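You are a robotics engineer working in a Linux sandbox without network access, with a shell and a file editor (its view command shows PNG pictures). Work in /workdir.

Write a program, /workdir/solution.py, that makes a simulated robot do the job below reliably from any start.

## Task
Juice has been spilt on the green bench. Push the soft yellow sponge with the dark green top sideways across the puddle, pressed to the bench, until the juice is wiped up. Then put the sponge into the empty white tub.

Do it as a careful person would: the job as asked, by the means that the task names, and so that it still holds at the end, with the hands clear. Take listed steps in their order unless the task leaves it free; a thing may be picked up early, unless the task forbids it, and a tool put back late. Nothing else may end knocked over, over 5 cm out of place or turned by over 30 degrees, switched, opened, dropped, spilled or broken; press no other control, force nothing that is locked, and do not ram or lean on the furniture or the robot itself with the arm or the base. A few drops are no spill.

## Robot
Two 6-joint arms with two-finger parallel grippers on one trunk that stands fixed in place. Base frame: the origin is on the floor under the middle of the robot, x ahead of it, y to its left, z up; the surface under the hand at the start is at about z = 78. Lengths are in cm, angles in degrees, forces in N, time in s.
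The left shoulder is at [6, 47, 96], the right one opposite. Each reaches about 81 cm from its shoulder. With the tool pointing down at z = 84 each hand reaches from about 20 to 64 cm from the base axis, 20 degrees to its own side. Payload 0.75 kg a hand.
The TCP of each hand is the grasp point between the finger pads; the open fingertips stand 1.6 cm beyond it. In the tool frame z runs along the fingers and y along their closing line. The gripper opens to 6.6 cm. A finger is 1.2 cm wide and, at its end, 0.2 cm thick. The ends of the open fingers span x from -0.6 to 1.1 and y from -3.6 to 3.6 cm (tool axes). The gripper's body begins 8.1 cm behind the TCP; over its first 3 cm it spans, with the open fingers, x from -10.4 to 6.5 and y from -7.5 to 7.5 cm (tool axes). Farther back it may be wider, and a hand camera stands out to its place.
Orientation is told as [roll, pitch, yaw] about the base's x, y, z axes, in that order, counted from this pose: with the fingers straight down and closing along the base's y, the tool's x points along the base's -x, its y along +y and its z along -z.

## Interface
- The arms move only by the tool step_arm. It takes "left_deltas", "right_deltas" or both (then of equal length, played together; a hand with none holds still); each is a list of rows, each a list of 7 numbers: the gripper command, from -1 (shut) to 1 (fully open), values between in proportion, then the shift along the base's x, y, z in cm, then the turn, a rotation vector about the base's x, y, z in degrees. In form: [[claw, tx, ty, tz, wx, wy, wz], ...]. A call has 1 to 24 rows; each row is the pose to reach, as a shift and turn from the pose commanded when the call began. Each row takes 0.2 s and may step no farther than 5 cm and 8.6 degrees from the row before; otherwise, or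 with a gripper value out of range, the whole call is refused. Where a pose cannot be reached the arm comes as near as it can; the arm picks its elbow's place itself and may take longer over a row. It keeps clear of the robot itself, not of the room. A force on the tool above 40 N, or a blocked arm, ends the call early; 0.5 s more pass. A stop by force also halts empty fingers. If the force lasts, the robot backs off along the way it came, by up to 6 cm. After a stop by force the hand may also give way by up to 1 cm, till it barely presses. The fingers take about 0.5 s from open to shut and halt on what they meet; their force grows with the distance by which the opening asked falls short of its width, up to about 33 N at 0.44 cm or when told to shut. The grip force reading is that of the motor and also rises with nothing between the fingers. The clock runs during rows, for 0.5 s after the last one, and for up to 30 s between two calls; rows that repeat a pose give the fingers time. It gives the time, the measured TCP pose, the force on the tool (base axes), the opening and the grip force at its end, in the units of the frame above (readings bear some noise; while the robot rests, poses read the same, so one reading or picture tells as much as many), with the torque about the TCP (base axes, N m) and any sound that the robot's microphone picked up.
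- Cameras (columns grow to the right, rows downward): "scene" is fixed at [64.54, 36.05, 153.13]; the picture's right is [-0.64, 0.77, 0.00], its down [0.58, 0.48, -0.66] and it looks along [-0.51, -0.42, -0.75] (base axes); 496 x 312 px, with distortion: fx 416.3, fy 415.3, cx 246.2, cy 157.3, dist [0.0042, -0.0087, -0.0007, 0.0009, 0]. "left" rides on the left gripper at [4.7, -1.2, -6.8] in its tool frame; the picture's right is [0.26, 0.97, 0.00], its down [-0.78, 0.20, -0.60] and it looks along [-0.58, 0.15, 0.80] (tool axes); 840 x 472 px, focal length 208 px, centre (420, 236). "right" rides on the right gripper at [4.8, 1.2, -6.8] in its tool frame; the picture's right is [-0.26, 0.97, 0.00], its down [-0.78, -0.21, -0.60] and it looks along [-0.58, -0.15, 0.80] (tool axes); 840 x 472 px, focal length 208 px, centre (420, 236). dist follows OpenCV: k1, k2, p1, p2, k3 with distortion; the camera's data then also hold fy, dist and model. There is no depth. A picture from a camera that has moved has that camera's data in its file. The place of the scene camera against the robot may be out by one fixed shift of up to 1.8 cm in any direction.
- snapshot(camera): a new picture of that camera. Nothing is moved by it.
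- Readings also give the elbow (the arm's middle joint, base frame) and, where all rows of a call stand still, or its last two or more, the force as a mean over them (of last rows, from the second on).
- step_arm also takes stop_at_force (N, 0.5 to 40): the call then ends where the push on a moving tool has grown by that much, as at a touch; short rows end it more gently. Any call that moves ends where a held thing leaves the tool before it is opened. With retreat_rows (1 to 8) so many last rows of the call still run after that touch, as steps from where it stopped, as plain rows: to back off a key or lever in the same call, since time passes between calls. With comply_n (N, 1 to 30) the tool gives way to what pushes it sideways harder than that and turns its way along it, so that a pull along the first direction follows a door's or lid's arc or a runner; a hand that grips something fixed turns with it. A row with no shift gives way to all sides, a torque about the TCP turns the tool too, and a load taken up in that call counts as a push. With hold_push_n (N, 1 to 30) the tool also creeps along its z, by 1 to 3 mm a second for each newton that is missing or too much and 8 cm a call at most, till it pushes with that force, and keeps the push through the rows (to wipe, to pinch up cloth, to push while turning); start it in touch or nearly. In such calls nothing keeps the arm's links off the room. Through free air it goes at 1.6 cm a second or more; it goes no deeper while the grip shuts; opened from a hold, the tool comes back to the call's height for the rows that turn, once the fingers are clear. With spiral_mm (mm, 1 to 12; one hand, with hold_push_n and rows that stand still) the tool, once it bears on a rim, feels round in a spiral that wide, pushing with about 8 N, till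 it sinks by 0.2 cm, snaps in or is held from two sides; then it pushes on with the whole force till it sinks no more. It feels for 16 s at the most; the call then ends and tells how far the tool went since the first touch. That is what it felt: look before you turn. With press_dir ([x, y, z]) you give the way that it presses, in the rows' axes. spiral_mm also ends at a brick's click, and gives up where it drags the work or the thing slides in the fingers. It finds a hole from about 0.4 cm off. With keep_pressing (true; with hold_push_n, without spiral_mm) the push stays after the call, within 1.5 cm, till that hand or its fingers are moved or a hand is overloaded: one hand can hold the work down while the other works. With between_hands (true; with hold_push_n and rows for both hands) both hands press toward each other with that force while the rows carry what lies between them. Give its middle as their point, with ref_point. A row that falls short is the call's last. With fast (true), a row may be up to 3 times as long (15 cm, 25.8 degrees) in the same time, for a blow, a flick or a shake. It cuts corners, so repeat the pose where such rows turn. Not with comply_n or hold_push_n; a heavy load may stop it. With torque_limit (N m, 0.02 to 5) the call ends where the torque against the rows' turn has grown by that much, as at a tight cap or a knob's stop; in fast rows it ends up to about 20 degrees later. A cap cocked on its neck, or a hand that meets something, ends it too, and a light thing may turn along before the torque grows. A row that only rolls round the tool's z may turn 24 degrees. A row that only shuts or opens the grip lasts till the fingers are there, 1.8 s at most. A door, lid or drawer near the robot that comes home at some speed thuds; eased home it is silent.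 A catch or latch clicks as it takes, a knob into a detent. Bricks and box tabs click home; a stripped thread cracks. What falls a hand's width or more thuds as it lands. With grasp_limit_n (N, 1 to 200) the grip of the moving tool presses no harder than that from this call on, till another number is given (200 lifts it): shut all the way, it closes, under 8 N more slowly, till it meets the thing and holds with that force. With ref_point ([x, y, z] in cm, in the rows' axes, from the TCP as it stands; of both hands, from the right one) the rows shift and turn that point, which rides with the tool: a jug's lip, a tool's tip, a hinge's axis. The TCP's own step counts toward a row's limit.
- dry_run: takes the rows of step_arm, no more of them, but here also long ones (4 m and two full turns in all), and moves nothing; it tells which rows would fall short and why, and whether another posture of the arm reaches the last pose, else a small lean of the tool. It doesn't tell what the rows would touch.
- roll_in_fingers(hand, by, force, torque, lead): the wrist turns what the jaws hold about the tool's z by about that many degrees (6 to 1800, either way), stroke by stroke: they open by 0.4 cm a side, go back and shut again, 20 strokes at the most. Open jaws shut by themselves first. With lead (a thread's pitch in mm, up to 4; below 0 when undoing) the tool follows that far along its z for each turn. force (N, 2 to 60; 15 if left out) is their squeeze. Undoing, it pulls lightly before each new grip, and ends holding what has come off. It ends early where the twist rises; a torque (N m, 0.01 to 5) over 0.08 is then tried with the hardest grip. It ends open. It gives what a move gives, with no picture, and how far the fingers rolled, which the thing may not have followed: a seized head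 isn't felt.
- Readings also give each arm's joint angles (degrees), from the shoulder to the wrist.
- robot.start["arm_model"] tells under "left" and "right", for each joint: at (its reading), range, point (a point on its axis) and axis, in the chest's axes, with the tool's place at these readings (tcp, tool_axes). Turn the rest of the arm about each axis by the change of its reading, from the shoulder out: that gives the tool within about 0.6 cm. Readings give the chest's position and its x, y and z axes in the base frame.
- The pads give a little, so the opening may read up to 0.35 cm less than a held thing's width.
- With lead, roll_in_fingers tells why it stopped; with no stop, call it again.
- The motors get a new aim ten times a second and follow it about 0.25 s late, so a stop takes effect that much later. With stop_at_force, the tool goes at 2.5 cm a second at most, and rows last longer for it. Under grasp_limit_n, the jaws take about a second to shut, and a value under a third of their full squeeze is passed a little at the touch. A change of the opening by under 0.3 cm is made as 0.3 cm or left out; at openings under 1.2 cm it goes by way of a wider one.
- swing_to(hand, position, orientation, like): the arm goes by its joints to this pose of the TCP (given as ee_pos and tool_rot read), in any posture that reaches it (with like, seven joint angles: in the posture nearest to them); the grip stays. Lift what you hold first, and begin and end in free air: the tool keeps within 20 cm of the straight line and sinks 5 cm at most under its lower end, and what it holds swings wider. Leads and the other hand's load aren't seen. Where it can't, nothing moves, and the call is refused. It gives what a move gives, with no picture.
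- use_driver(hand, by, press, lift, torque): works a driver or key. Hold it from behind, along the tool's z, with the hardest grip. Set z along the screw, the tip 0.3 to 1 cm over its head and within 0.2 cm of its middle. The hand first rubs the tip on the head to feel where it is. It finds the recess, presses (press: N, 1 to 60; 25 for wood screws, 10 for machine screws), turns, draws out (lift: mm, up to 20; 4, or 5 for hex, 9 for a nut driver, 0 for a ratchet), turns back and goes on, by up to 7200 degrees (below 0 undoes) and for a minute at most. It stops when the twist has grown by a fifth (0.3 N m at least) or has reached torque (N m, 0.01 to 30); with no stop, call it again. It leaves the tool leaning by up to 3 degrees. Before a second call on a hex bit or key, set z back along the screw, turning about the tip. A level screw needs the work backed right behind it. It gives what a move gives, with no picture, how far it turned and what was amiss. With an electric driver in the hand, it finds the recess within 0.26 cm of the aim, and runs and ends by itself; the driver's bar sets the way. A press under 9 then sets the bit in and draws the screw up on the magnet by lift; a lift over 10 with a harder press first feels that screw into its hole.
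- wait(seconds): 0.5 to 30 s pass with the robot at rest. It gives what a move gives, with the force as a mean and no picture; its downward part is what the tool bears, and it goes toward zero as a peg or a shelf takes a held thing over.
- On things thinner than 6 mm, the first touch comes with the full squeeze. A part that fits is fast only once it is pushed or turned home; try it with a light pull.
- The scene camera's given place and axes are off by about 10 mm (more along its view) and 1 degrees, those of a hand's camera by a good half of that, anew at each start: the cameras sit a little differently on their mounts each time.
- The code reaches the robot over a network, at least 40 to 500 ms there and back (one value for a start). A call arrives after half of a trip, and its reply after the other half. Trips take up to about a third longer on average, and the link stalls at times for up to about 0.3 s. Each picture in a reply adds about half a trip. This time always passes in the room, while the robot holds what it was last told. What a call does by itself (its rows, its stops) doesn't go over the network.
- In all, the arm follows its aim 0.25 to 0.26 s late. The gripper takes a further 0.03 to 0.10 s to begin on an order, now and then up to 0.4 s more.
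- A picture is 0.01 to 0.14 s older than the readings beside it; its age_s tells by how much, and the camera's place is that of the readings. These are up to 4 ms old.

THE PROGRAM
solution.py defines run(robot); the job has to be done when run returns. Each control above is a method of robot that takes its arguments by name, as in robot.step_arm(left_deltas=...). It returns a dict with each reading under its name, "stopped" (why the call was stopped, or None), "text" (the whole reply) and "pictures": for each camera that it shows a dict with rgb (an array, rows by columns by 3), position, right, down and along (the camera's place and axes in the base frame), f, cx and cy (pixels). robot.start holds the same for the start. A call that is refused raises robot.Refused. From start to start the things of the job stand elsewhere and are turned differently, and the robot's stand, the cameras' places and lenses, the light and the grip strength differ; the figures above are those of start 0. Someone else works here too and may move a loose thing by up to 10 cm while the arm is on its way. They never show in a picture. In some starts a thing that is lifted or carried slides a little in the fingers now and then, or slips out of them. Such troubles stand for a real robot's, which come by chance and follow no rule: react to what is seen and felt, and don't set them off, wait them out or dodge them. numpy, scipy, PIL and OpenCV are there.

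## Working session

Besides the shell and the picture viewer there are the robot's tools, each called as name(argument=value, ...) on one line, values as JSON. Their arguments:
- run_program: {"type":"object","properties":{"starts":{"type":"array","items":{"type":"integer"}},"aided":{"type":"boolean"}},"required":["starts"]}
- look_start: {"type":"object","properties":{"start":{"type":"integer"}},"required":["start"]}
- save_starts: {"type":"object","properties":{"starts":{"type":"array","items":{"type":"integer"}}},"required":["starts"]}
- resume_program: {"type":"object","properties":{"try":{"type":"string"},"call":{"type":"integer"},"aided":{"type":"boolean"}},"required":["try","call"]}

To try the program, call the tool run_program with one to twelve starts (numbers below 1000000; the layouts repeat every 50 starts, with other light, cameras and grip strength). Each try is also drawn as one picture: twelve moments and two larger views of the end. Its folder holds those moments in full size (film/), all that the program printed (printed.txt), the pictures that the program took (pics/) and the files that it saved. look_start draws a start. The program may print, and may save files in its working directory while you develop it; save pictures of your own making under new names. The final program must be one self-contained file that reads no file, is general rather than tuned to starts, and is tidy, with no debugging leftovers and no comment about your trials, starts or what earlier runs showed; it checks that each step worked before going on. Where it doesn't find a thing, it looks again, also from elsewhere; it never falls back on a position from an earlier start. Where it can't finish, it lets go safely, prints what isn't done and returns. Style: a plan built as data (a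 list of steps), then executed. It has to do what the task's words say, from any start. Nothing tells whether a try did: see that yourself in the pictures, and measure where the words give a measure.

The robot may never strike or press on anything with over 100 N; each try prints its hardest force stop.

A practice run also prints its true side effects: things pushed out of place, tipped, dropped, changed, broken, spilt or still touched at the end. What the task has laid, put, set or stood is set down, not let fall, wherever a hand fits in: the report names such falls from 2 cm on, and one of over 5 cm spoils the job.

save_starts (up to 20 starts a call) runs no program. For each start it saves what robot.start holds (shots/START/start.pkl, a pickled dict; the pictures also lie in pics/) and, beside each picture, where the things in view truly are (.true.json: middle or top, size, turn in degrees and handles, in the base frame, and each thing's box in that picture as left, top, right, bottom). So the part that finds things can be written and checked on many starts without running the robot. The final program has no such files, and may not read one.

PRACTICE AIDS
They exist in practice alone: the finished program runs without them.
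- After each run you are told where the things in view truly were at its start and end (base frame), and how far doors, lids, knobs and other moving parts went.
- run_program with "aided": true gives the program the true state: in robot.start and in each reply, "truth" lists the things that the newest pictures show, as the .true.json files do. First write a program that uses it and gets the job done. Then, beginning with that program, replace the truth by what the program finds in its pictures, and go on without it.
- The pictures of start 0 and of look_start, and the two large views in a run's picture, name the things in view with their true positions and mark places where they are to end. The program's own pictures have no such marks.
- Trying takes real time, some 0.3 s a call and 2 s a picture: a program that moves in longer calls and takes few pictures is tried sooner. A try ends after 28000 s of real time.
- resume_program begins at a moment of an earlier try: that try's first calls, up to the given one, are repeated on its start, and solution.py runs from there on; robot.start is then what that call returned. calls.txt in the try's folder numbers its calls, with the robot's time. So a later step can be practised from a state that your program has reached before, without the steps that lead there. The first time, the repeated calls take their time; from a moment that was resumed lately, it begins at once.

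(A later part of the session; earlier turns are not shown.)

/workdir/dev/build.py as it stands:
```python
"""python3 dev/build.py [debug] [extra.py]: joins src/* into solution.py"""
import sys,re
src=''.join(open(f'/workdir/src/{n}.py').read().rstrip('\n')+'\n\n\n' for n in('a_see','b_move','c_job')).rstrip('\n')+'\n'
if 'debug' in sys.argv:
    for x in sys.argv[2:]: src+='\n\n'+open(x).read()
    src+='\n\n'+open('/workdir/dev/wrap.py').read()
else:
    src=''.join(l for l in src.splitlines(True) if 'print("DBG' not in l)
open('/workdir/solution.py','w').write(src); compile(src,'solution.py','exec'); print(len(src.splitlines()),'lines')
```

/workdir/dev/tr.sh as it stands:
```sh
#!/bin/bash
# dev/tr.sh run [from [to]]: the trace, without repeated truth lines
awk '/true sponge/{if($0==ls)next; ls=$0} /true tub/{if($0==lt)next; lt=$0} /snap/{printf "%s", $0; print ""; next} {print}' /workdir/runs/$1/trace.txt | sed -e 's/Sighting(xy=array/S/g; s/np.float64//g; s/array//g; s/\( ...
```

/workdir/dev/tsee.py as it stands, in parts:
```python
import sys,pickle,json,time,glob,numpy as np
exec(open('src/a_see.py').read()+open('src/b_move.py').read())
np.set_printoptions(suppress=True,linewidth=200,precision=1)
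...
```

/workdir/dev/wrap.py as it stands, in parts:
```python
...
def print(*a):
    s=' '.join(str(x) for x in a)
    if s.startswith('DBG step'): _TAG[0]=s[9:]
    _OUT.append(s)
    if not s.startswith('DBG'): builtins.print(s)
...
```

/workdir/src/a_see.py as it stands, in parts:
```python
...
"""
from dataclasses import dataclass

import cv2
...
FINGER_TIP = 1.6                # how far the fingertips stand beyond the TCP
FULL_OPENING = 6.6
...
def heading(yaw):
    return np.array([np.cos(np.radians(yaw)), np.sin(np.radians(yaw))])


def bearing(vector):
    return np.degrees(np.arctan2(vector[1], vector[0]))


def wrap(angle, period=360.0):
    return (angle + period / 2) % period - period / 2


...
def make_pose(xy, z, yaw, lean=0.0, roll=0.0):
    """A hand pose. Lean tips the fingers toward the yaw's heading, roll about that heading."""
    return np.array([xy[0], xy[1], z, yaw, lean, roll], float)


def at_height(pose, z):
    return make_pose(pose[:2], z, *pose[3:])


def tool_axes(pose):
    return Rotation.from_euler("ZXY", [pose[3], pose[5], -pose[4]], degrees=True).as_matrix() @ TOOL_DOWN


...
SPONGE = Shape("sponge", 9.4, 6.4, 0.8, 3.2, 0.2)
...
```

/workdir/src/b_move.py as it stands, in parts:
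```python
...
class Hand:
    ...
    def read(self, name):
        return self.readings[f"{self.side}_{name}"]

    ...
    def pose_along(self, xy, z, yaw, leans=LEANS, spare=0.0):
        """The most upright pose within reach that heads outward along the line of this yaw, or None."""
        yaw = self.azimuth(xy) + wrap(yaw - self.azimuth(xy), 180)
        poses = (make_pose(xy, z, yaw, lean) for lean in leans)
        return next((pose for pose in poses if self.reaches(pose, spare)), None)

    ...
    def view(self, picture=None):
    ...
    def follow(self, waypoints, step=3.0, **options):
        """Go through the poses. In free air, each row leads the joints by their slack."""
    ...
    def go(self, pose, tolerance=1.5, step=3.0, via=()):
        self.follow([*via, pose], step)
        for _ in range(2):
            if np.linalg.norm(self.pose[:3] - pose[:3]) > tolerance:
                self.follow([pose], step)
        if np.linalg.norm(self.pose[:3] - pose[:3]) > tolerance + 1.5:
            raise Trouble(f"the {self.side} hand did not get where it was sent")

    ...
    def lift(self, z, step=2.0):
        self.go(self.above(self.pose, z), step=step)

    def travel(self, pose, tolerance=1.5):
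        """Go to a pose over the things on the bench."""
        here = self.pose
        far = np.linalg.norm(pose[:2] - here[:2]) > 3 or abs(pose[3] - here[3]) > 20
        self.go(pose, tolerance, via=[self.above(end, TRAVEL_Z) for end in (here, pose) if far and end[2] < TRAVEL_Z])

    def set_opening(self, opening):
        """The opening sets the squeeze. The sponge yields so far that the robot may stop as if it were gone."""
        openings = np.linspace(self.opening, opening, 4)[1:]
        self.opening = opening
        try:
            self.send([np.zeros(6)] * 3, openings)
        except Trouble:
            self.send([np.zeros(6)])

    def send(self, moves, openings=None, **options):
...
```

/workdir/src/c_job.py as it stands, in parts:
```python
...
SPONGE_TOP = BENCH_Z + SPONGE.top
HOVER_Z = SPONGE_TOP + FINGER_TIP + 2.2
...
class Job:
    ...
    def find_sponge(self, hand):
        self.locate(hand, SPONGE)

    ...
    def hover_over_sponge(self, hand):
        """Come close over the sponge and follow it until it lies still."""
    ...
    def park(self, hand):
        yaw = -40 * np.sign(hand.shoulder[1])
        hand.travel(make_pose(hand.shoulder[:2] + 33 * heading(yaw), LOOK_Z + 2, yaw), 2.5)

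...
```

run_program(starts=[0,1,13,3], aided=true)

```text
start 0: the program ran to its end; ended at 156 s after 126 calls; force stops 0; side effects: none; picture: runs/008_start0/film.png
truly, at the start (base frame, cm): sponge middle [36.5, -14.4, 79.6]; spare tub middle [35.2, 17.9, 80.7], turned 39.0 degrees; rubber stamp middle [54.0, -20.0, 81.9], turned -90.0 degrees; ink pad middle [54.6, -34.0, 78.9], turned 90.0 degrees; ink pad lid middle [62.0, -34.0, 79.5], turned to 180.0 degrees (shut 0.0, open 180.0); hinge lug middle [55.8, 26.1, 80.1], turned -62.0 degrees; hinge lug middle [58.1, 22.4, 80.3], turned -43.0 degrees; hinge lug middle [57.9, 18.1, 79.2], turned -18.0 degrees; hinge lug middle [56.0, 29.5, 80.0], turned 118.0 degrees; hinge lug middle [58.4, 21.5, 79.4], turned 1.0 degrees; hinge lug middle [59.0, 17.7, 79.5], turned 93.0 degrees; hinge lug middle [59.0, 18.1, 79.8], turned 178.0 degrees; turquoise parts tub middle [59.7, 25.8, 81.7], turned 82.0 degrees; hinge lug middle [59.7, 19.7, 79.8], turned 20.0 degrees; hinge lug middle [58.9, 22.6, 78.6], turned 169.0 degrees; hinge lug middle [55.6, 31.7, 79.9], turned -76.0 degrees
truly, at the end (base frame, cm): sponge middle [36.7, -12.8, 79.7]; spare tub middle [35.2, 17.9, 80.7], turned 39.0 degrees; rubber stamp middle [54.0, -20.0, 81.9], turned -90.0 degrees; ink pad middle [54.6, -34.0, 78.9], turned 90.0 degrees; white paper scrap middle [59.5, 9.5, 78.1], its own corners [[63.5, 8.6, 78.0], [61.4, 13.1, 78.0], [55.5, 10.4, 78.0], [57.6, 5.9, 78.0]], 100% lying open; ink pad lid middle [62.0, -34.0, 79.5], turned to 180.0 degrees (shut 0.0, open 180.0); hinge lug middle [58.1, 22.4, 80.3], turned -43.0 degrees; turquoise parts tub middle [59.7, 25.8, 81.7], turned 82.0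 degrees; hinge lug middle [58.4, 21.5, 79.4], turned 1.0 degrees; hinge lug middle [57.9, 18.1, 79.2], turned -18.0 degrees; hinge lug middle [58.4, 25.8, 79.2], turned -86.0 degrees; hinge lug middle [58.9, 22.6, 78.6], turned 169.0 degrees; hinge lug middle [58.8, 24.7, 79.6], turned -165.0 degrees; hinge lug middle [59.4, 25.1, 79.2], turned -164.0 degrees; hinge lug middle [58.6, 33.5, 78.5], turned -130.0 degrees; hinge lug middle [59.0, 17.7, 79.5], turned 93.0 degrees
truly, parts that move: ink pad lid turns from 0 (shut) to 180 (open) degrees: 180 at the start, 180 to 180 on the way, 180 at the end

start 1: the program ran to its end; ended at 70 s after 59 calls; force stops 0; side effects: sponge is still touched; sponge was laid on the spill, not wiped over it; picture: runs/008_start1/film.png
truly, at the start (base frame, cm): sponge middle [41.4, -21.3, 79.6]; spare tub middle [36.4, 27.6, 80.7], turned -106.0 degrees; hinge lug middle [54.2, 19.4, 79.8], turned 56.0 degrees; hinge lug middle [54.8, 25.5, 79.2], turned 116.0 degrees; hinge lug middle [54.2, 21.0, 79.4], turned -39.0 degrees; hinge lug middle [55.8, 26.1, 80.1], turned -62.0 degrees; hinge lug middle [54.7, 27.3, 78.6], turned -112.0 degrees; hinge lug middle [54.2, 30.0, 79.7], turned 165.0 degrees; hinge lug middle [55.7, 22.9, 79.2], turned 125.0 degrees; hinge lug middle [56.0, 29.5, 80.0], turned 118.0 degrees; hinge lug middle [55.8, 20.7, 79.2], turned 178.0 degrees; hinge lug middle [58.1, 22.5, 80.3], turned -43.0 degrees; hinge lug middle [56.8, 25.2, 78.5], turned -178.0 degrees; hinge lug middle [56.5, 28.0, 78.6], turned 100.0 degrees; turquoise parts tub middle [59.7, 25.8, 81.7], turned 82.0 degrees; hinge lug middle [58.4, 21.6, 79.4], turned 1.0 degrees
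truly, at the end (base frame, cm): sponge middle [41.4, -19.9, 80.5]; spare tub middle [36.4, 27.6, 80.7], turned -106.0 degrees; rubber stamp middle [54.0, -20.0, 81.9], turned -90.0 degrees; ink pad middle [54.6, -34.0, 78.9], turned 90.0 degrees; ink pad lid middle [62.0, -34.0, 79.5], turned to 180.0 degrees (shut 0.0, open 180.0); hinge lug middle [54.8, 25.5, 79.2], turned 116.0 degrees; hinge lug middle [54.2, 19.4, 79.8], turned 56.0 degrees; hinge lug middle [54.2, 21.0, 79.4], turned -39.0 degrees; hinge lug middle [54.7, 27.3, 78.6], turned -112.0 degrees; hinge lug middle [55.8, 26.1, 80.1], turned -62.0 degrees; hinge lug middle [54.2, 30.0, 79.7], turned 165.0 degrees; hinge lug middle [56.0, 29.5, 80.0], turned 118.0 degrees; hinge lug middle [55.7, 22.9, 79.2], turned 125.0 degrees; hinge lug middle [55.6, 31.7, 79.9], turned -76.0 degrees; hinge lug middle [56.5, 28.0, 78.6], turned 100.0 degrees; hinge lug middle [55.8, 20.7, 79.2], turned 178.0 degrees
truly, parts that move: ink pad lid turns from 0 (shut) to 180 (open) degrees: 180 at the start, 180 to 180 on the way, 180 at the end

start 13: the program ran to its end; ended at 43 s after 31 calls; force stops 0; side effects: sponge is still touched; sponge was laid on the spill, not wiped over it; picture: runs/008_start13/film.png
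truly, at the start (base frame, cm): sponge middle [32.0, -7.5, 79.6]; spare tub middle [34.3, 19.5, 80.7], turned -69.0 degrees; rubber stamp middle [54.0, -20.0, 81.9], turned -90.0 degrees; ink pad middle [54.6, -34.0, 78.9], turned 90.0 degrees; white paper scrap middle [59.5, 9.5, 78.1], its own corners [[63.5, 8.6, 78.0], [61.4, 13.1, 78.0], [55.5, 10.4, 78.0], [57.6, 5.9, 78.0]], 100% lying open; hinge lug middle [59.0, 17.7, 79.5], turned 93.0 degrees; hinge lug middle [57.9, 18.1, 79.2], turned -18.0 degrees; ink pad lid middle [62.0, -34.0, 79.5], turned to 180.0 degrees (shut 0.0, open 180.0); hinge lug middle [60.6, 17.3, 79.7], turned 99.0 degrees; hinge lug middle [58.1, 22.4, 80.3], turned -43.0 degrees; hinge lug middle [59.0, 18.1, 79.8], turned 178.0 degrees; hinge lug middle [58.4, 21.5, 79.4], turned 1.0 degrees; turquoise parts tub middle [59.7, 25.8, 81.7], turned 82.0 degrees
truly, at the end (base frame, cm): sponge middle [32.2, -7.6, 82.5]; spare tub middle [34.3, 19.5, 80.7], turned -69.0 degrees; rubber stamp middle [54.0, -20.0, 81.9], turned -90.0 degrees; ink pad middle [54.6, -34.0, 78.9], turned 90.0 degrees; white paper scrap middle [59.5, 9.5, 78.1], its own corners [[63.5, 8.6, 78.0], [61.4, 13.1, 78.0], [55.5, 10.4, 78.0], [57.6, 5.9, 78.0]], 100% lying open; ink pad lid middle [62.0, -34.0, 79.5], turned to 180.0 degrees (shut 0.0, open 180.0); white paper scrap middle [67.8, 12.8, 78.1], its own corners [[70.4, 10.8, 78.0], [68.6, 16.0, 78.0], [65.2, 14.8, 78.0], [67.0, 9.6, 78.0]], 100% lying open; turquoise parts tub middle [59.7, 25.8, 81.7], turned 82.0 degrees; blue divider board middle [75.8, -6.2, 78.7], turned 85.0 degrees
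truly, parts that move: ink pad lid turns from 0 (shut) to 180 (open) degrees: 180 at the start, 180 to 180 on the way, 180 at the end

start 3: the program ran to its end; ended at 22 s after 17 calls; force stops 0; side effects: sponge is still touched; sponge was laid on the spill, not wiped over it; picture: runs/008_start3/film.png
truly, at the start (base frame, cm): sponge middle [32.5, -23.6, 79.6]; spare tub middle [35.2, 18.0, 80.7], turned 163.0 degrees; rubber stamp middle [54.0, -20.0, 81.9], turned -90.0 degrees; ink pad middle [54.6, -34.0, 78.9], turned 90.0 degrees; hinge lug middle [55.8, 26.1, 80.1], turned -62.0 degrees; ink pad lid middle [62.0, -34.0, 79.5], turned to 180.0 degrees (shut 0.0, open 180.0); hinge lug middle [59.0, 17.7, 79.5], turned 93.0 degrees; hinge lug middle [58.1, 22.4, 80.3], turned -43.0 degrees; hinge lug middle [58.4, 21.5, 79.4], turned 1.0 degrees; hinge lug middle [56.8, 25.2, 78.5], turned -178.0 degrees; hinge lug middle [59.0, 18.1, 79.8], turned 178.0 degrees; hinge lug middle [56.0, 29.5, 80.0], turned 118.0 degrees; hinge lug middle [59.7, 19.7, 79.8], turned 20.0 degrees; hinge lug middle [56.5, 28.0, 78.6], turned 100.0 degrees; hinge lug middle [58.9, 22.6, 78.6], turned 169.0 degrees; turquoise parts tub middle [59.7, 25.8, 81.7], turned 82.0 degrees
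truly, at the end (base frame, cm): sponge middle [33.6, -23.3, 79.6]; spare tub middle [35.2, 18.0, 80.7], turned 163.0 degrees; rubber stamp middle [54.0, -20.0, 81.9], turned -90.0 degrees; ink pad middle [54.6, -34.0, 78.9], turned 90.0 degrees; ink pad lid middle [62.0, -34.0, 79.5], turned to 180.0 degrees (shut 0.0, open 180.0); hinge lug middle [56.8, 25.2, 78.5], turned -178.0 degrees; hinge lug middle [58.1, 22.4, 80.3], turned -43.0 degrees; turquoise parts tub middle [59.7, 25.8, 81.7], turned 82.0 degrees; hinge lug middle [58.4, 21.5, 79.4], turned 1.0 degrees; hinge lug middle [59.1, 30.8, 79.8], turned -39.0 degrees; hinge lug middle [58.4, 25.8, 79.2], turned -86.0 degrees; hinge lug middle [58.9, 22.6, 78.6], turned 169.0 degrees; hinge lug middle [58.8, 24.7, 79.6], turned -165.0 degrees; hinge lug middle [59.4, 25.1, 79.2], turned -164.0 degrees; hinge lug middle [58.6, 33.5, 78.5], turned -130.0 degrees; hinge lug middle [59.7, 19.7, 79.8], turned 20.0 degrees
truly, parts that move: ink pad lid turns from 0 (shut) to 180 (open) degrees: 180 at the start, 180 to 180 on the way, 180 at the end
Traceback (most recent call last):
  File "solution.py", line 474, in set_opening
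    self.send([np.zeros(6)] * 3, openings)
    ~~~~~~~~~^^^^^^^^^^^^^^^^^^^^^^^^^^^^^
  File "solution.py", line 488, in send
    raise Trouble(f"a move was stopped ({reply['stopped']})")
<run_path>.Trouble: a move was stopped (stopped in row 3 (right hand): the held thing left the tool; the commanded pose is now the measured one)

During handling of the above exception, another exception occurred:

Traceback (most recent call last):
  File "solution.py", line 944, in run
    try: _run(p)
         ~~~~^^^
  File "solution.py", line 907, in run
    if w: hand.set_opening(w); o+=' g%.1f'%hand.read('gripper_force'); hand.set_opening(6.6); o+=state()
          ~~~~~~~~~~~~~~~~^^^
  File "solution.py", line 476, in set_opening
    self.send([np.zeros(6)])
    ~~~~~~~~~^^^^^^^^^^^^^^^
  File "solution.py", line 488, in send
    raise Trouble(f"a move was stopped ({reply['stopped']})")
<run_path>.Trouble: a move was stopped (stopped in row 1 (right hand): the held thing left the tool; the commanded pose is now the measured one)
```

```bash
cd /workdir; for d in runs/008_*; do echo $d; grep -E "DBG E|Trace|Error" $d/trace.txt | cut -c7- ; done
```

```text
runs/008_start0
0 3.6 side 1 (z80.8|0.9 0.1) g12.0(z80.7|1.3 0.0)(z82.2|1.0 0.1)(z85.0|1.0 0.0)
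1 4.6 side -1 (z81.7|1.1 0.0) g4.2(z81.7|1.1 0.0)(z82.5|1.2 0.0)(z84.9|1.2 0.0)
2 None side 1 (z81.4|1.2 0.0)(z82.2|1.2 0.0)(z85.0|1.8 2.4) twitch(z85.3|2.0 2.8) roll(z84.1|1.5 1.5) roll(z83.2|0.9 0.0) roll(z83.7|0.5 0.1)(z84.4|0.5 0.0)
3 3.6 side -1 (z81.1|1.1 0.0) g7.4(z81.1|1.2 0.0)(z82.3|1.3 0.1)(z85.1|1.9 2.6) twitch(z85.2|2.0 2.7) roll(z84.2|1.6 1.7) roll(z82.7|1.1 0.0) roll(z83.6|0.4 0.0)(z85.3|0.4 0.0)
4 4.6 side 1 (z81.4|0.8 0.0) g4.7(z81.5|1.0 0.0)(z82.2|1.0 0.0)(z85.1|1.1 3.2) twitch(z85.4|1.3 0.0)
5 None side -1 (z81.9|0.9 0.0)(z82.4|1.1 0.0)(z84.9|1.4 0.0)
6 3.6 side 1 (z80.5|1.1 0.0) g9.1(z80.4|1.1 0.0)(z82.4|0.9 0.0)(z85.0|0.9 0.0)
7 4.6 side -1 (z82.0|1.1 0.0) g3.9(z81.9|1.1 0.0)(z82.4|1.2 0.0)(z85.0|1.1 3.1) twitch(z85.2|0.8 3.0) roll(z84.3|1.0 2.1) roll(z82.5|0.6 1.1) roll(z83.7|0.5 3.2)(z85.3|0.3 0.7)
runs/008_start1
0 3.6 side 1 (z80.7|1.2 0.0) g9.0(z80.5|1.3 0.0)(z82.7|1.3 0.0)(z85.0|1.8 2.4) twitch(z85.1|1.9 2.6) roll(z84.2|1.7 1.6) roll(z83.2|0.8 0.0) roll(z83.6|0.6 0.0)(z84.4|0.5 0.0)
1 4.6 side -1 (z81.6|1.0 0.0) g4.0(z81.6|1.1 0.0)(z82.4|1.1 0.0)(z85.1|1.1 0.0)
2 None side 1 (z81.9|1.1 0.0)(z82.3|1.2 0.0)(z85.1|0.3 2.7) twitch(z85.4|0.3 3.0) roll(z84.2|0.6 1.5) roll(z83.0|0.3 2.1) roll(z83.6|0.2 3.3)(z84.3|-0.5 1.8)
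still hooked
runs/008_start13
0 3.6 side 1 (z81.3|1.2 0.0) g7.1(z81.3|1.2 0.0)(z82.0|1.3 0.0)(z84.9|1.3 2.9) twitch(z85.4|0.6 3.4) roll(z84.1|1.0 2.0) roll(z82.3|0.7 1.6) roll(z83.6|0.4 3.2)(z85.7|-0.2 3.5)
still hooked
runs/008_start3
ack (most recent call last):
ack (most recent call last):
```

```bash
cd /workdir && W=200 dev/tr.sh 008_start3 | grep -A5 "#16 " | head -6; python3 - <<'E'
b=open('src/b_move.py').read()
b=b.replace('''        openings = np.linspace(self.opening, opening, 4)[1:]
        self.opening = opening
        try:
            self.send([np.zeros(6)] * 3, openings)
        except Trouble:
            self.send([np.zeros(6)])
''','''        openings = np.linspace(self.opening, opening, 4)[1:]
        self.opening = opening
        for _ in range(3):
            with suppress(Trouble):
                return self.send([np.zeros(6)] * len(openings), openings)
            openings = [opening]
''')
open('src/b_move.py','w').write(b)
a=open('src/a_see.py').read()
a=a.replace("from dataclasses import dataclass\n","from contextlib import suppress\nfrom dataclasses import dataclass\n")
open('src/a_see.py','w').write(a)
E
cat > dev/x_snag.py <<'E'
def run(robot):
    job=Job(robot); hand=job.hands['right']; job.park(job.hands['left'])
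    if [t for t in robot.start['truth'] if t['name']=='sponge'][0]['centre'][1]>-10: job.park(hand); hand=job.hands['left']
    job.find_sponge(hand); job.hover_over_sponge(hand); hand.lift(HOVER_Z)
    def true():
        t=[t for t in hand.readings['truth'] if t['name']=='sponge'][0]; cc=np.array(t['corners'])[:,:2]
        e=max([cc[1]-cc[0]+cc[2]-cc[3],cc[2]-cc[1]+cc[3]-cc[0]],key=np.linalg.norm)
        return np.array(t['centre'][:2]),bearing(e),t['top_z']-81.2
    c,y,_=true(); off=job.seen[SPONGE].xy-c; dy=wrap(job.seen[SPONGE].yaw-y,180); home=c
    for k,(w,how) in enumerate(((3.6,'push'),(4.6,'push'),(4.6,'roll'),(3.6,'roll'),(3.6,'slide'),(4.6,'push'),(3.6,'push'),(4.6,'slide'),(4.6,'roll'),(3.6,'push'))):
        c0,y,top=true()
        if top>0.3: print('DBG E still hooked'); break
        hover=hand.pose_along(c0+off,HOVER_Z,y+dy,spare=2.5); across=heading(hover[3]+90); along=heading(hover[3]); side=1 if (c0-home)@across>=0 else -1
        def finger_at(gap, depth, roll, side, base=hover):
            pose = make_pose(base[:2] + side * (3.3 + gap) * across, SPONGE_TOP - depth, base[3], base[4], -side * roll)
            pose[:3] -= tool_axes(pose) @ [0, side * FULL_OPENING / 2, FINGER_TIP]
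            return pose
        def state(s):
            c,_,top=true(); p=hand.pose; tip=p[:3]+tool_axes(p)@[0, s * FULL_OPENING / 2, FINGER_TIP]
            return '(%.1f %.1f %.0f|%.1f %.1f)'%((tip[:2]-off-c)@across*s-3.2,SPONGE_TOP-tip[2],abs(p[5]),-(c-c0)@across*s if how!='slide' else (c-c0)@along,top)
        hand.travel(finger_at(0.7,-1.2,20,side),0.6)
        for p in [(0.7,0.3,18),(0.4,0.9,16),(-0.2,0.9,14),(-0.5,0.9,10),(-1.1,0.9,0),(-1.1,2.3 if w==3.6 else 1.5,0)]: hand.follow([finger_at(*p,side)],step=0.4)
        hand.set_opening(w); o=' g%.1f'%hand.read('gripper_force'); hand.set_opening(6.6); c0=true()[0]
        s=-side
        for attempt in range(4):
            base=hand.pose; base[3:]=hover[3:]; o+=state(s)
            if how=='slide' and attempt==0:
                d=-1 if (c0-home)@along>=0 else 1
                hand.follow([make_pose(base[:2]+d*6*along,*base[2:])],step=0.7); o+=state(s)
                hand.follow([at_height(hand.pose,HOVER_Z)],step=0.7); o+=state(s)
            else:
                path=[(-0.2,1.0,0),(-0.5,1.0,4),(-1.0,0.9,16),(0.2,0.9,16),(0.4,-2.0,12)] if how!='roll' else [(0,1.0,0),(0,1.0,4),(0,0.9,16),(1.0,0.9,16),(1.2,-2.0,12)]
                for p in path: hand.follow([finger_at(*p,s,base)],step=0.4 if p[1]>0 else 0.8); o+=state(s)
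            if true()[2]<0.3: break
            hand.view(); o+='\nDBG E      HOOKED, again '
            hand.go(make_pose(hand.pose[:2],81.8,*hover[3:]),0.5,step=0.7); s=s if attempt!=1 else -s
        print('DBG E',k,w,how,s,o)
E
python3 dev/build.py debug dev/x_snag.py; python3 dev/fake.py 0 13; grep "DBG E" /tmp/trace.txt | head -3
```

```text
 #16 t20.6 r n3 d[0. 0. 0.] -> [33.43 -23.06 80.52] rot [0.3 -1.2 113.9] F [0.3 0.0 1.3] w 3.72 g 8.1 stopped in row 3 (right hand): the held thing left the tool;  
 true sponge [33.6 -23.3 79.6] top 81.3 corners [[29.0 -20.8 78.3] [32.6 -28.5 78.3] [38.2 -25.9 78.3] [34.6 -18.1 78.3]]
 #17 t21.5 r n1 d[0. 0. 0.] -> [33.44 -23.05 80.52] rot [0.3 -1.2 113.9] F [-0.7 -1.4 1.4] w 3.82 g 6.6 stopped in row 1 (right hand): the held thing left the tool;  
 true sponge [33.6 -23.3 79.6] top 81.3 corners [[29.0 -20.8 78.3] [32.6 -28.5 79.9] [38.2 -25.9 78.3] [34.6 -18.1 78.3]]
Traceback (most recent call last):
 File "solution.py" line 474 in set_opening
955 lines
0 175.60000000000002 [ 36.47 -14.15 102.9 ] [35.2 17.9 39. ]

13 177.30000000000004 [ 32.02  -4.02 -95.1 ] [ 34.3  19.5 -69. ]

DBG E 0 3.6 push -1  g9.0(0.0 2.3 0|-0.0 0.0)(-0.2 1.0 0|-0.0 0.0)(-0.4 1.0 4|-0.0 0.0)(-0.9 0.9 16|-0.0 0.0)(0.2 0.9 16|-0.0 0.0)(0.4 -2.0 12|-0.0 0.0)
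DBG E 1 4.6 push 1  g5.8(0.1 1.5 0|0.0 0.0)(-0.1 1.0 0|0.0 0.0)(-0.4 1.0 4|0.0 0.0)(-0.9 0.9 16|0.0 0.0)(0.3 0.9 16|0.0 0.0)(0.5 -2.0 12|0.0 0.0)
DBG E 2 4.6 roll 1  g5.8(0.1 1.5 0|0.0 0.0)(0.1 1.0 0|0.0 0.0)(0.1 1.0 4|0.0 0.0)(0.1 0.9 16|0.0 0.0)(1.1 0.9 16|0.0 0.0)(1.3 -2.0 12|0.0 0.0)
```

```bash
cd /workdir && cat dev/x_snag.py && cat src/b_move.py
```

```text
def run(robot):
    job=Job(robot); hand=job.hands['right']; job.park(job.hands['left'])
    if [t for t in robot.start['truth'] if t['name']=='sponge'][0]['centre'][1]>-10: job.park(hand); hand=job.hands['left']
    job.find_sponge(hand); job.hover_over_sponge(hand); hand.lift(HOVER_Z)
    def true():
        t=[t for t in hand.readings['truth'] if t['name']=='sponge'][0]; cc=np.array(t['corners'])[:,:2]
        e=max([cc[1]-cc[0]+cc[2]-cc[3],cc[2]-cc[1]+cc[3]-cc[0]],key=np.linalg.norm)
        return np.array(t['centre'][:2]),bearing(e),t['top_z']-81.2
    c,y,_=true(); off=job.seen[SPONGE].xy-c; dy=wrap(job.seen[SPONGE].yaw-y,180); home=c
    for k,(w,how) in enumerate(((3.6,'push'),(4.6,'push'),(4.6,'roll'),(3.6,'roll'),(3.6,'slide'),(4.6,'push'),(3.6,'push'),(4.6,'slide'),(4.6,'roll'),(3.6,'push'))):
        c0,y,top=true()
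        if top>0.3: print('DBG E still hooked'); break
        hover=hand.pose_along(c0+off,HOVER_Z,y+dy,spare=2.5); across=heading(hover[3]+90); along=heading(hover[3]); side=1 if (c0-home)@across>=0 else -1
        def finger_at(gap, depth, roll, side, base=hover):
            pose = make_pose(base[:2] + side * (3.3 + gap) * across, SPONGE_TOP - depth, base[3], base[4], -side * roll)
            pose[:3] -= tool_axes(pose) @ [0, side * FULL_OPENING / 2, FINGER_TIP]
            return pose
        def state(s):
            c,_,top=true(); p=hand.pose; tip=p[:3]+tool_axes(p)@[0, s * FULL_OPENING / 2, FINGER_TIP]
            return '(%.1f %.1f %.0f|%.1f %.1f)'%((tip[:2]-off-c)@across*s-3.2,SPONGE_TOP-tip[2],abs(p[5]),-(c-c0)@across*s if how!='slide' else (c-c0)@along,top)
        hand.travel(finger_at(0.7,-1.2,20,side),0.6)
        for p in [(0.7,0.3,18),(0.4,0.9,16),(-0.2,0.9,14),(-0.5,0.9,10),(-1.1,0.9,0),(-1.1,2.3 if w==3.6 else 1.5,0)]: hand.follow([finger_at(*p,side)],step=0.4)
        hand.set_opening(w); o=' g%.1f'%hand.read('gripper_force'); hand.set_opening(6.6); c0=true()[0]
        s=-side
        for attempt in range(4):
            base=hand.pose; base[3:]=hover[3:]; o+=state(s)
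            if how=='slide' and attempt==0:
                d=-1 if (c0-home)@along>=0 else 1
                hand.follow([make_pose(base[:2]+d*6*along,*base[2:])],step=0.7); o+=state(s)
                hand.follow([at_height(hand.pose,HOVER_Z)],step=0.7); o+=state(s)
            else:
                path=[(-0.2,1.0,0),(-0.5,1.0,4),(-1.0,0.9,16),(0.2,0.9,16),(0.4,-2.0,12)] if how!='roll' else [(0,1.0,0),(0,1.0,4),(0,0.9,16),(1.0,0.9,16),(1.2,-2.0,12)]
                for p in path: hand.follow([finger_at(*p,s,base)],step=0.4 if p[1]>0 else 0.8); o+=state(s)
            if true()[2]<0.3: break
            hand.view(); o+='\nDBG E      HOOKED, again '
            hand.go(make_pose(hand.pose[:2],81.8,*hover[3:]),0.5,step=0.7); s=s if attempt!=1 else -s
        print('DBG E',k,w,how,s,o)
# ---------------------------------------------------------------- moving

JOINTS = [0, 1, 3, 4, 5, 6]     # the readings' third joint is fixed
SLACK = np.array([0.15, 0.8, 0.45, 0.3, 0.3, 0.2])   # how far friction keeps each joint behind its aim
WRIST_LENGTH = 20.0
WRIST_REACH = 58.0              # from the shoulder, with the elbow still bent
CAMERA_PLACE = np.array([4.8, 0.0, -6.8])
LEANS = np.arange(0.0, 39.0, 2.0)
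LOOK_Z = BENCH_Z + 20
TRAVEL_Z = BENCH_Z + 12         # the open fingers pass over the things on the bench
MOST_ROWS = 20


class Hand:
    """One arm. It is sent to true poses; what it has learnt about its own errors is taken off."""

    def __init__(self, robot, side, readings):
        self.robot, self.side, self.readings = robot, side, readings
        model, chest = robot.start["arm_model"][side], np.array(robot.start["chest position"])
        self.model_angles = np.array(model["at"])[JOINTS]
        self.model_points = np.array(model["point"])[JOINTS] + chest
        self.model_axes = np.array(model["axis"])[JOINTS]
        self.model_tool = np.array(model["tcp"]) + chest, np.array(model["tool_axes"]).T
        self.shoulder = self.model_points[1]
        self.opening = FULL_OPENING
        self.drag = np.zeros(6)                 # the side, -1 to 1, on which each joint's slack is taken up
        self.mount, self.mount_shifts = np.zeros(3), []
        self.tilt, self.rise = np.zeros(2), 0.0
        self.doubt = np.array([4.0, 4.0, 0.6])  # of tilt and rise

    def read(self, name):
        return self.readings[f"{self.side}_{name}"]

    def read_tool(self):
        axes = Rotation.from_euler("xyz", self.read("tool_rot"), degrees=True).as_matrix() @ TOOL_DOWN
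        return np.array(self.read("ee_pos")), axes

    def azimuth(self, point):
        return bearing(point[:2] - self.shoulder[:2])

    def error(self, point, tilt=None):
        """The turn from the read to the true tool. It goes round with the arm."""
        tilt, azimuth = self.tilt if tilt is None else tilt, self.azimuth(point)
        return turn(np.r_[tilt[0] * heading(azimuth) + tilt[1] * heading(azimuth + 90), 0])

    @property
    def pose(self):
        tcp, axes = self.read_tool()
        yaw, roll, pitch = Rotation.from_matrix(self.error(tcp) @ axes @ TOOL_DOWN).as_euler("ZXY", degrees=True)
        return make_pose(tcp, tcp[2] + self.rise, self.azimuth(tcp) + wrap(yaw - self.azimuth(tcp)), -pitch, roll)

    def reaches(self, pose, spare=0.0):
        lean, roll = heading(pose[4]), heading(pose[5])
        fingers = np.r_[lean[1] * heading(pose[3]) + lean[0] * roll[1] * heading(pose[3] + 90), -lean[0] * roll[0]]
        wrist = pose[:3] - WRIST_LENGTH * fingers
        return np.linalg.norm(wrist - self.shoulder) < WRIST_REACH - spare

    def pose_along(self, xy, z, yaw, leans=LEANS, spare=0.0):
        """The most upright pose within reach that heads outward along the line of this yaw, or None."""
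        yaw = self.azimuth(xy) + wrap(yaw - self.azimuth(xy), 180)
        poses = (make_pose(xy, z, yaw, lean) for lean in leans)
        return next((pose for pose in poses if self.reaches(pose, spare)), None)

    def pose_to_see(self, xy, z=LOOK_Z):
        """A pose from which this bench point shows clear of the fingers."""
        yaw = self.azimuth(xy)
        for lean in LEANS:
            camera = tool_axes(make_pose(xy, z, yaw, lean)) @ CAMERA_PLACE
            ahead = (z + camera[2] - BENCH_Z) * np.tan(np.radians(lean + 8))
            pose = make_pose(xy - camera[:2] - ahead * heading(yaw), z, yaw, lean)
            if self.reaches(pose):
                return pose
        raise OutOfReach(f"the {self.side} hand cannot look that far")

    def view(self, picture=None):
        view = View(picture or self.robot.snapshot(camera=self.side)["pictures"][self.side], self)
        if self.opening == FULL_OPENING and len(self.mount_shifts) < 5:
            shift = view.mount_shift()
            if shift is not None:
                self.mount_shifts.append(shift)
                self.mount = np.median(self.mount_shifts, 0)
        return view

    def learn(self, sighting):
        """Take over the tilt and height errors from a thing whose outline was well seen."""
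        change = np.r_[sighting.tilt - self.tilt, sighting.rise - self.rise]
        if sighting.coverage > 0.7 and (np.abs(change) < 2 * self.doubt).all():
            self.tilt, self.rise = sighting.tilt, sighting.rise
            self.doubt = np.array([1.5, 1.5, 0.3])

    def kinematics(self, angles):
        """The tool's place and axes at these joint angles, and its Jacobian per degree."""
        axes, origin, joints = np.eye(3), np.zeros(3), []
        for point, axis, change in zip(self.model_points, self.model_axes, angles - self.model_angles):
            joints.append((axes @ point + origin, axes @ axis))
            turned = axes @ turn(axis * change)
            axes, origin = turned, origin + (axes - turned) @ point
        tcp = axes @ self.model_tool[0] + origin
        points, directions = map(np.array, zip(*joints))
        return tcp, axes @ self.model_tool[1], np.c_[np.radians(np.cross(directions, tcp - points)), directions].T

    def joints_for(self, tcp, axes, angles):
        weight = np.array([1, 1, 1, 0.35, 0.35, 0.35])
        for _ in range(4):
            at, at_axes, jacobian = self.kinematics(angles)
            weighted, miss = weight[:, None] * jacobian, weight * np.r_[tcp - at, turn_between(at_axes, axes)]
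            angles = angles + np.linalg.solve(weighted.T @ weighted + 1e-3 * np.eye(6), weighted.T @ miss)
        return angles, jacobian

    def follow(self, waypoints, step=3.0, **options):
        """Go through the poses. In free air, each row leads the joints by their slack."""
        poses = [self.pose]
        for goal in waypoints:
            change = goal - poses[-1]
            rows = max(np.linalg.norm(change[:3]) / step, np.linalg.norm(change[3:]) / min(7, 4 * step))
            count = max(1, int(np.ceil(rows)))
            poses += list(np.linspace(poses[-1], goal, count + 1)[1:])
        angles, aims = np.array(self.read("joint angles"))[JOINTS], []
        for pose in poses:
            tcp, axes = pose[:3] - [0, 0, self.rise], self.error(pose).T @ tool_axes(pose)
            reached, jacobian = self.joints_for(tcp, axes, angles)
            if aims and "hold_push_n" not in options:
                self.drag += (np.sign(reached - angles) - self.drag) * np.minimum(1, np.abs(reached - angles) / 0.3)
            angles, lead = reached, jacobian @ (SLACK * self.drag)
            aim = tcp + lead[:3], turn(lead[3:]) @ axes
            if aims:
                shift, swing = aim[0] - aims[-1][0], turn_between(aims[-1][1], aim[1])
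                if np.linalg.norm(shift) > 4.9 or np.linalg.norm(swing) > 8.5:
                    aims.append((aim[0] - shift / 2, turn(-swing / 2) @ aim[1]))
            aims.append(aim)
        for first in range(0, len(aims) - 1, MOST_ROWS):
            tcp, axes = aims[first]
            self.send([np.r_[aim[0] - tcp, turn_between(axes, aim[1])] for aim in aims[first + 1:first + 1 + MOST_ROWS]],
                      **options)

    def go(self, pose, tolerance=1.5, step=3.0, via=()):
        self.follow([*via, pose], step)
        for _ in range(2):
            if np.linalg.norm(self.pose[:3] - pose[:3]) > tolerance:
                self.follow([pose], step)
        if np.linalg.norm(self.pose[:3] - pose[:3]) > tolerance + 1.5:
            raise Trouble(f"the {self.side} hand did not get where it was sent")

    def above(self, pose, z):
        """The pose at this height, drawn toward the shoulder as far as the reach demands."""
        pose = at_height(pose, z)
        while not self.reaches(pose, -1.0):
            pose[:2] -= 0.5 * heading(self.azimuth(pose))
        return pose

    def lift(self, z, step=2.0):
        self.go(self.above(self.pose, z), step=step)

    def travel(self, pose, tolerance=1.5):
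        """Go to a pose over the things on the bench."""
        here = self.pose
        far = np.linalg.norm(pose[:2] - here[:2]) > 3 or abs(pose[3] - here[3]) > 20
        self.go(pose, tolerance, via=[self.above(end, TRAVEL_Z) for end in (here, pose) if far and end[2] < TRAVEL_Z])

    def set_opening(self, opening):
        """The opening sets the squeeze. The sponge yields so far that the robot may stop as if it were gone."""
        openings = np.linspace(self.opening, opening, 4)[1:]
        self.opening = opening
        for _ in range(3):
            with suppress(Trouble):
                return self.send([np.zeros(6)] * len(openings), openings)
            openings = [opening]

    def send(self, moves, openings=None, **options):
        openings = [self.opening] * len(moves) if openings is None else openings
        rows = [[float(2 * opening / FULL_OPENING - 1), *map(float, move)] for opening, move in zip(openings, moves)]
        try:
            reply = self.robot.step_arm(**{f"{self.side}_deltas": rows}, **options)
        except self.robot.Refused as refusal:
            raise Trouble(f"a move was refused ({refusal})") from refusal
        self.readings.update(reply)
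        if reply["stopped"]:
            self.drag[:] = 0
            raise Trouble(f"a move was stopped ({reply['stopped']})")
```

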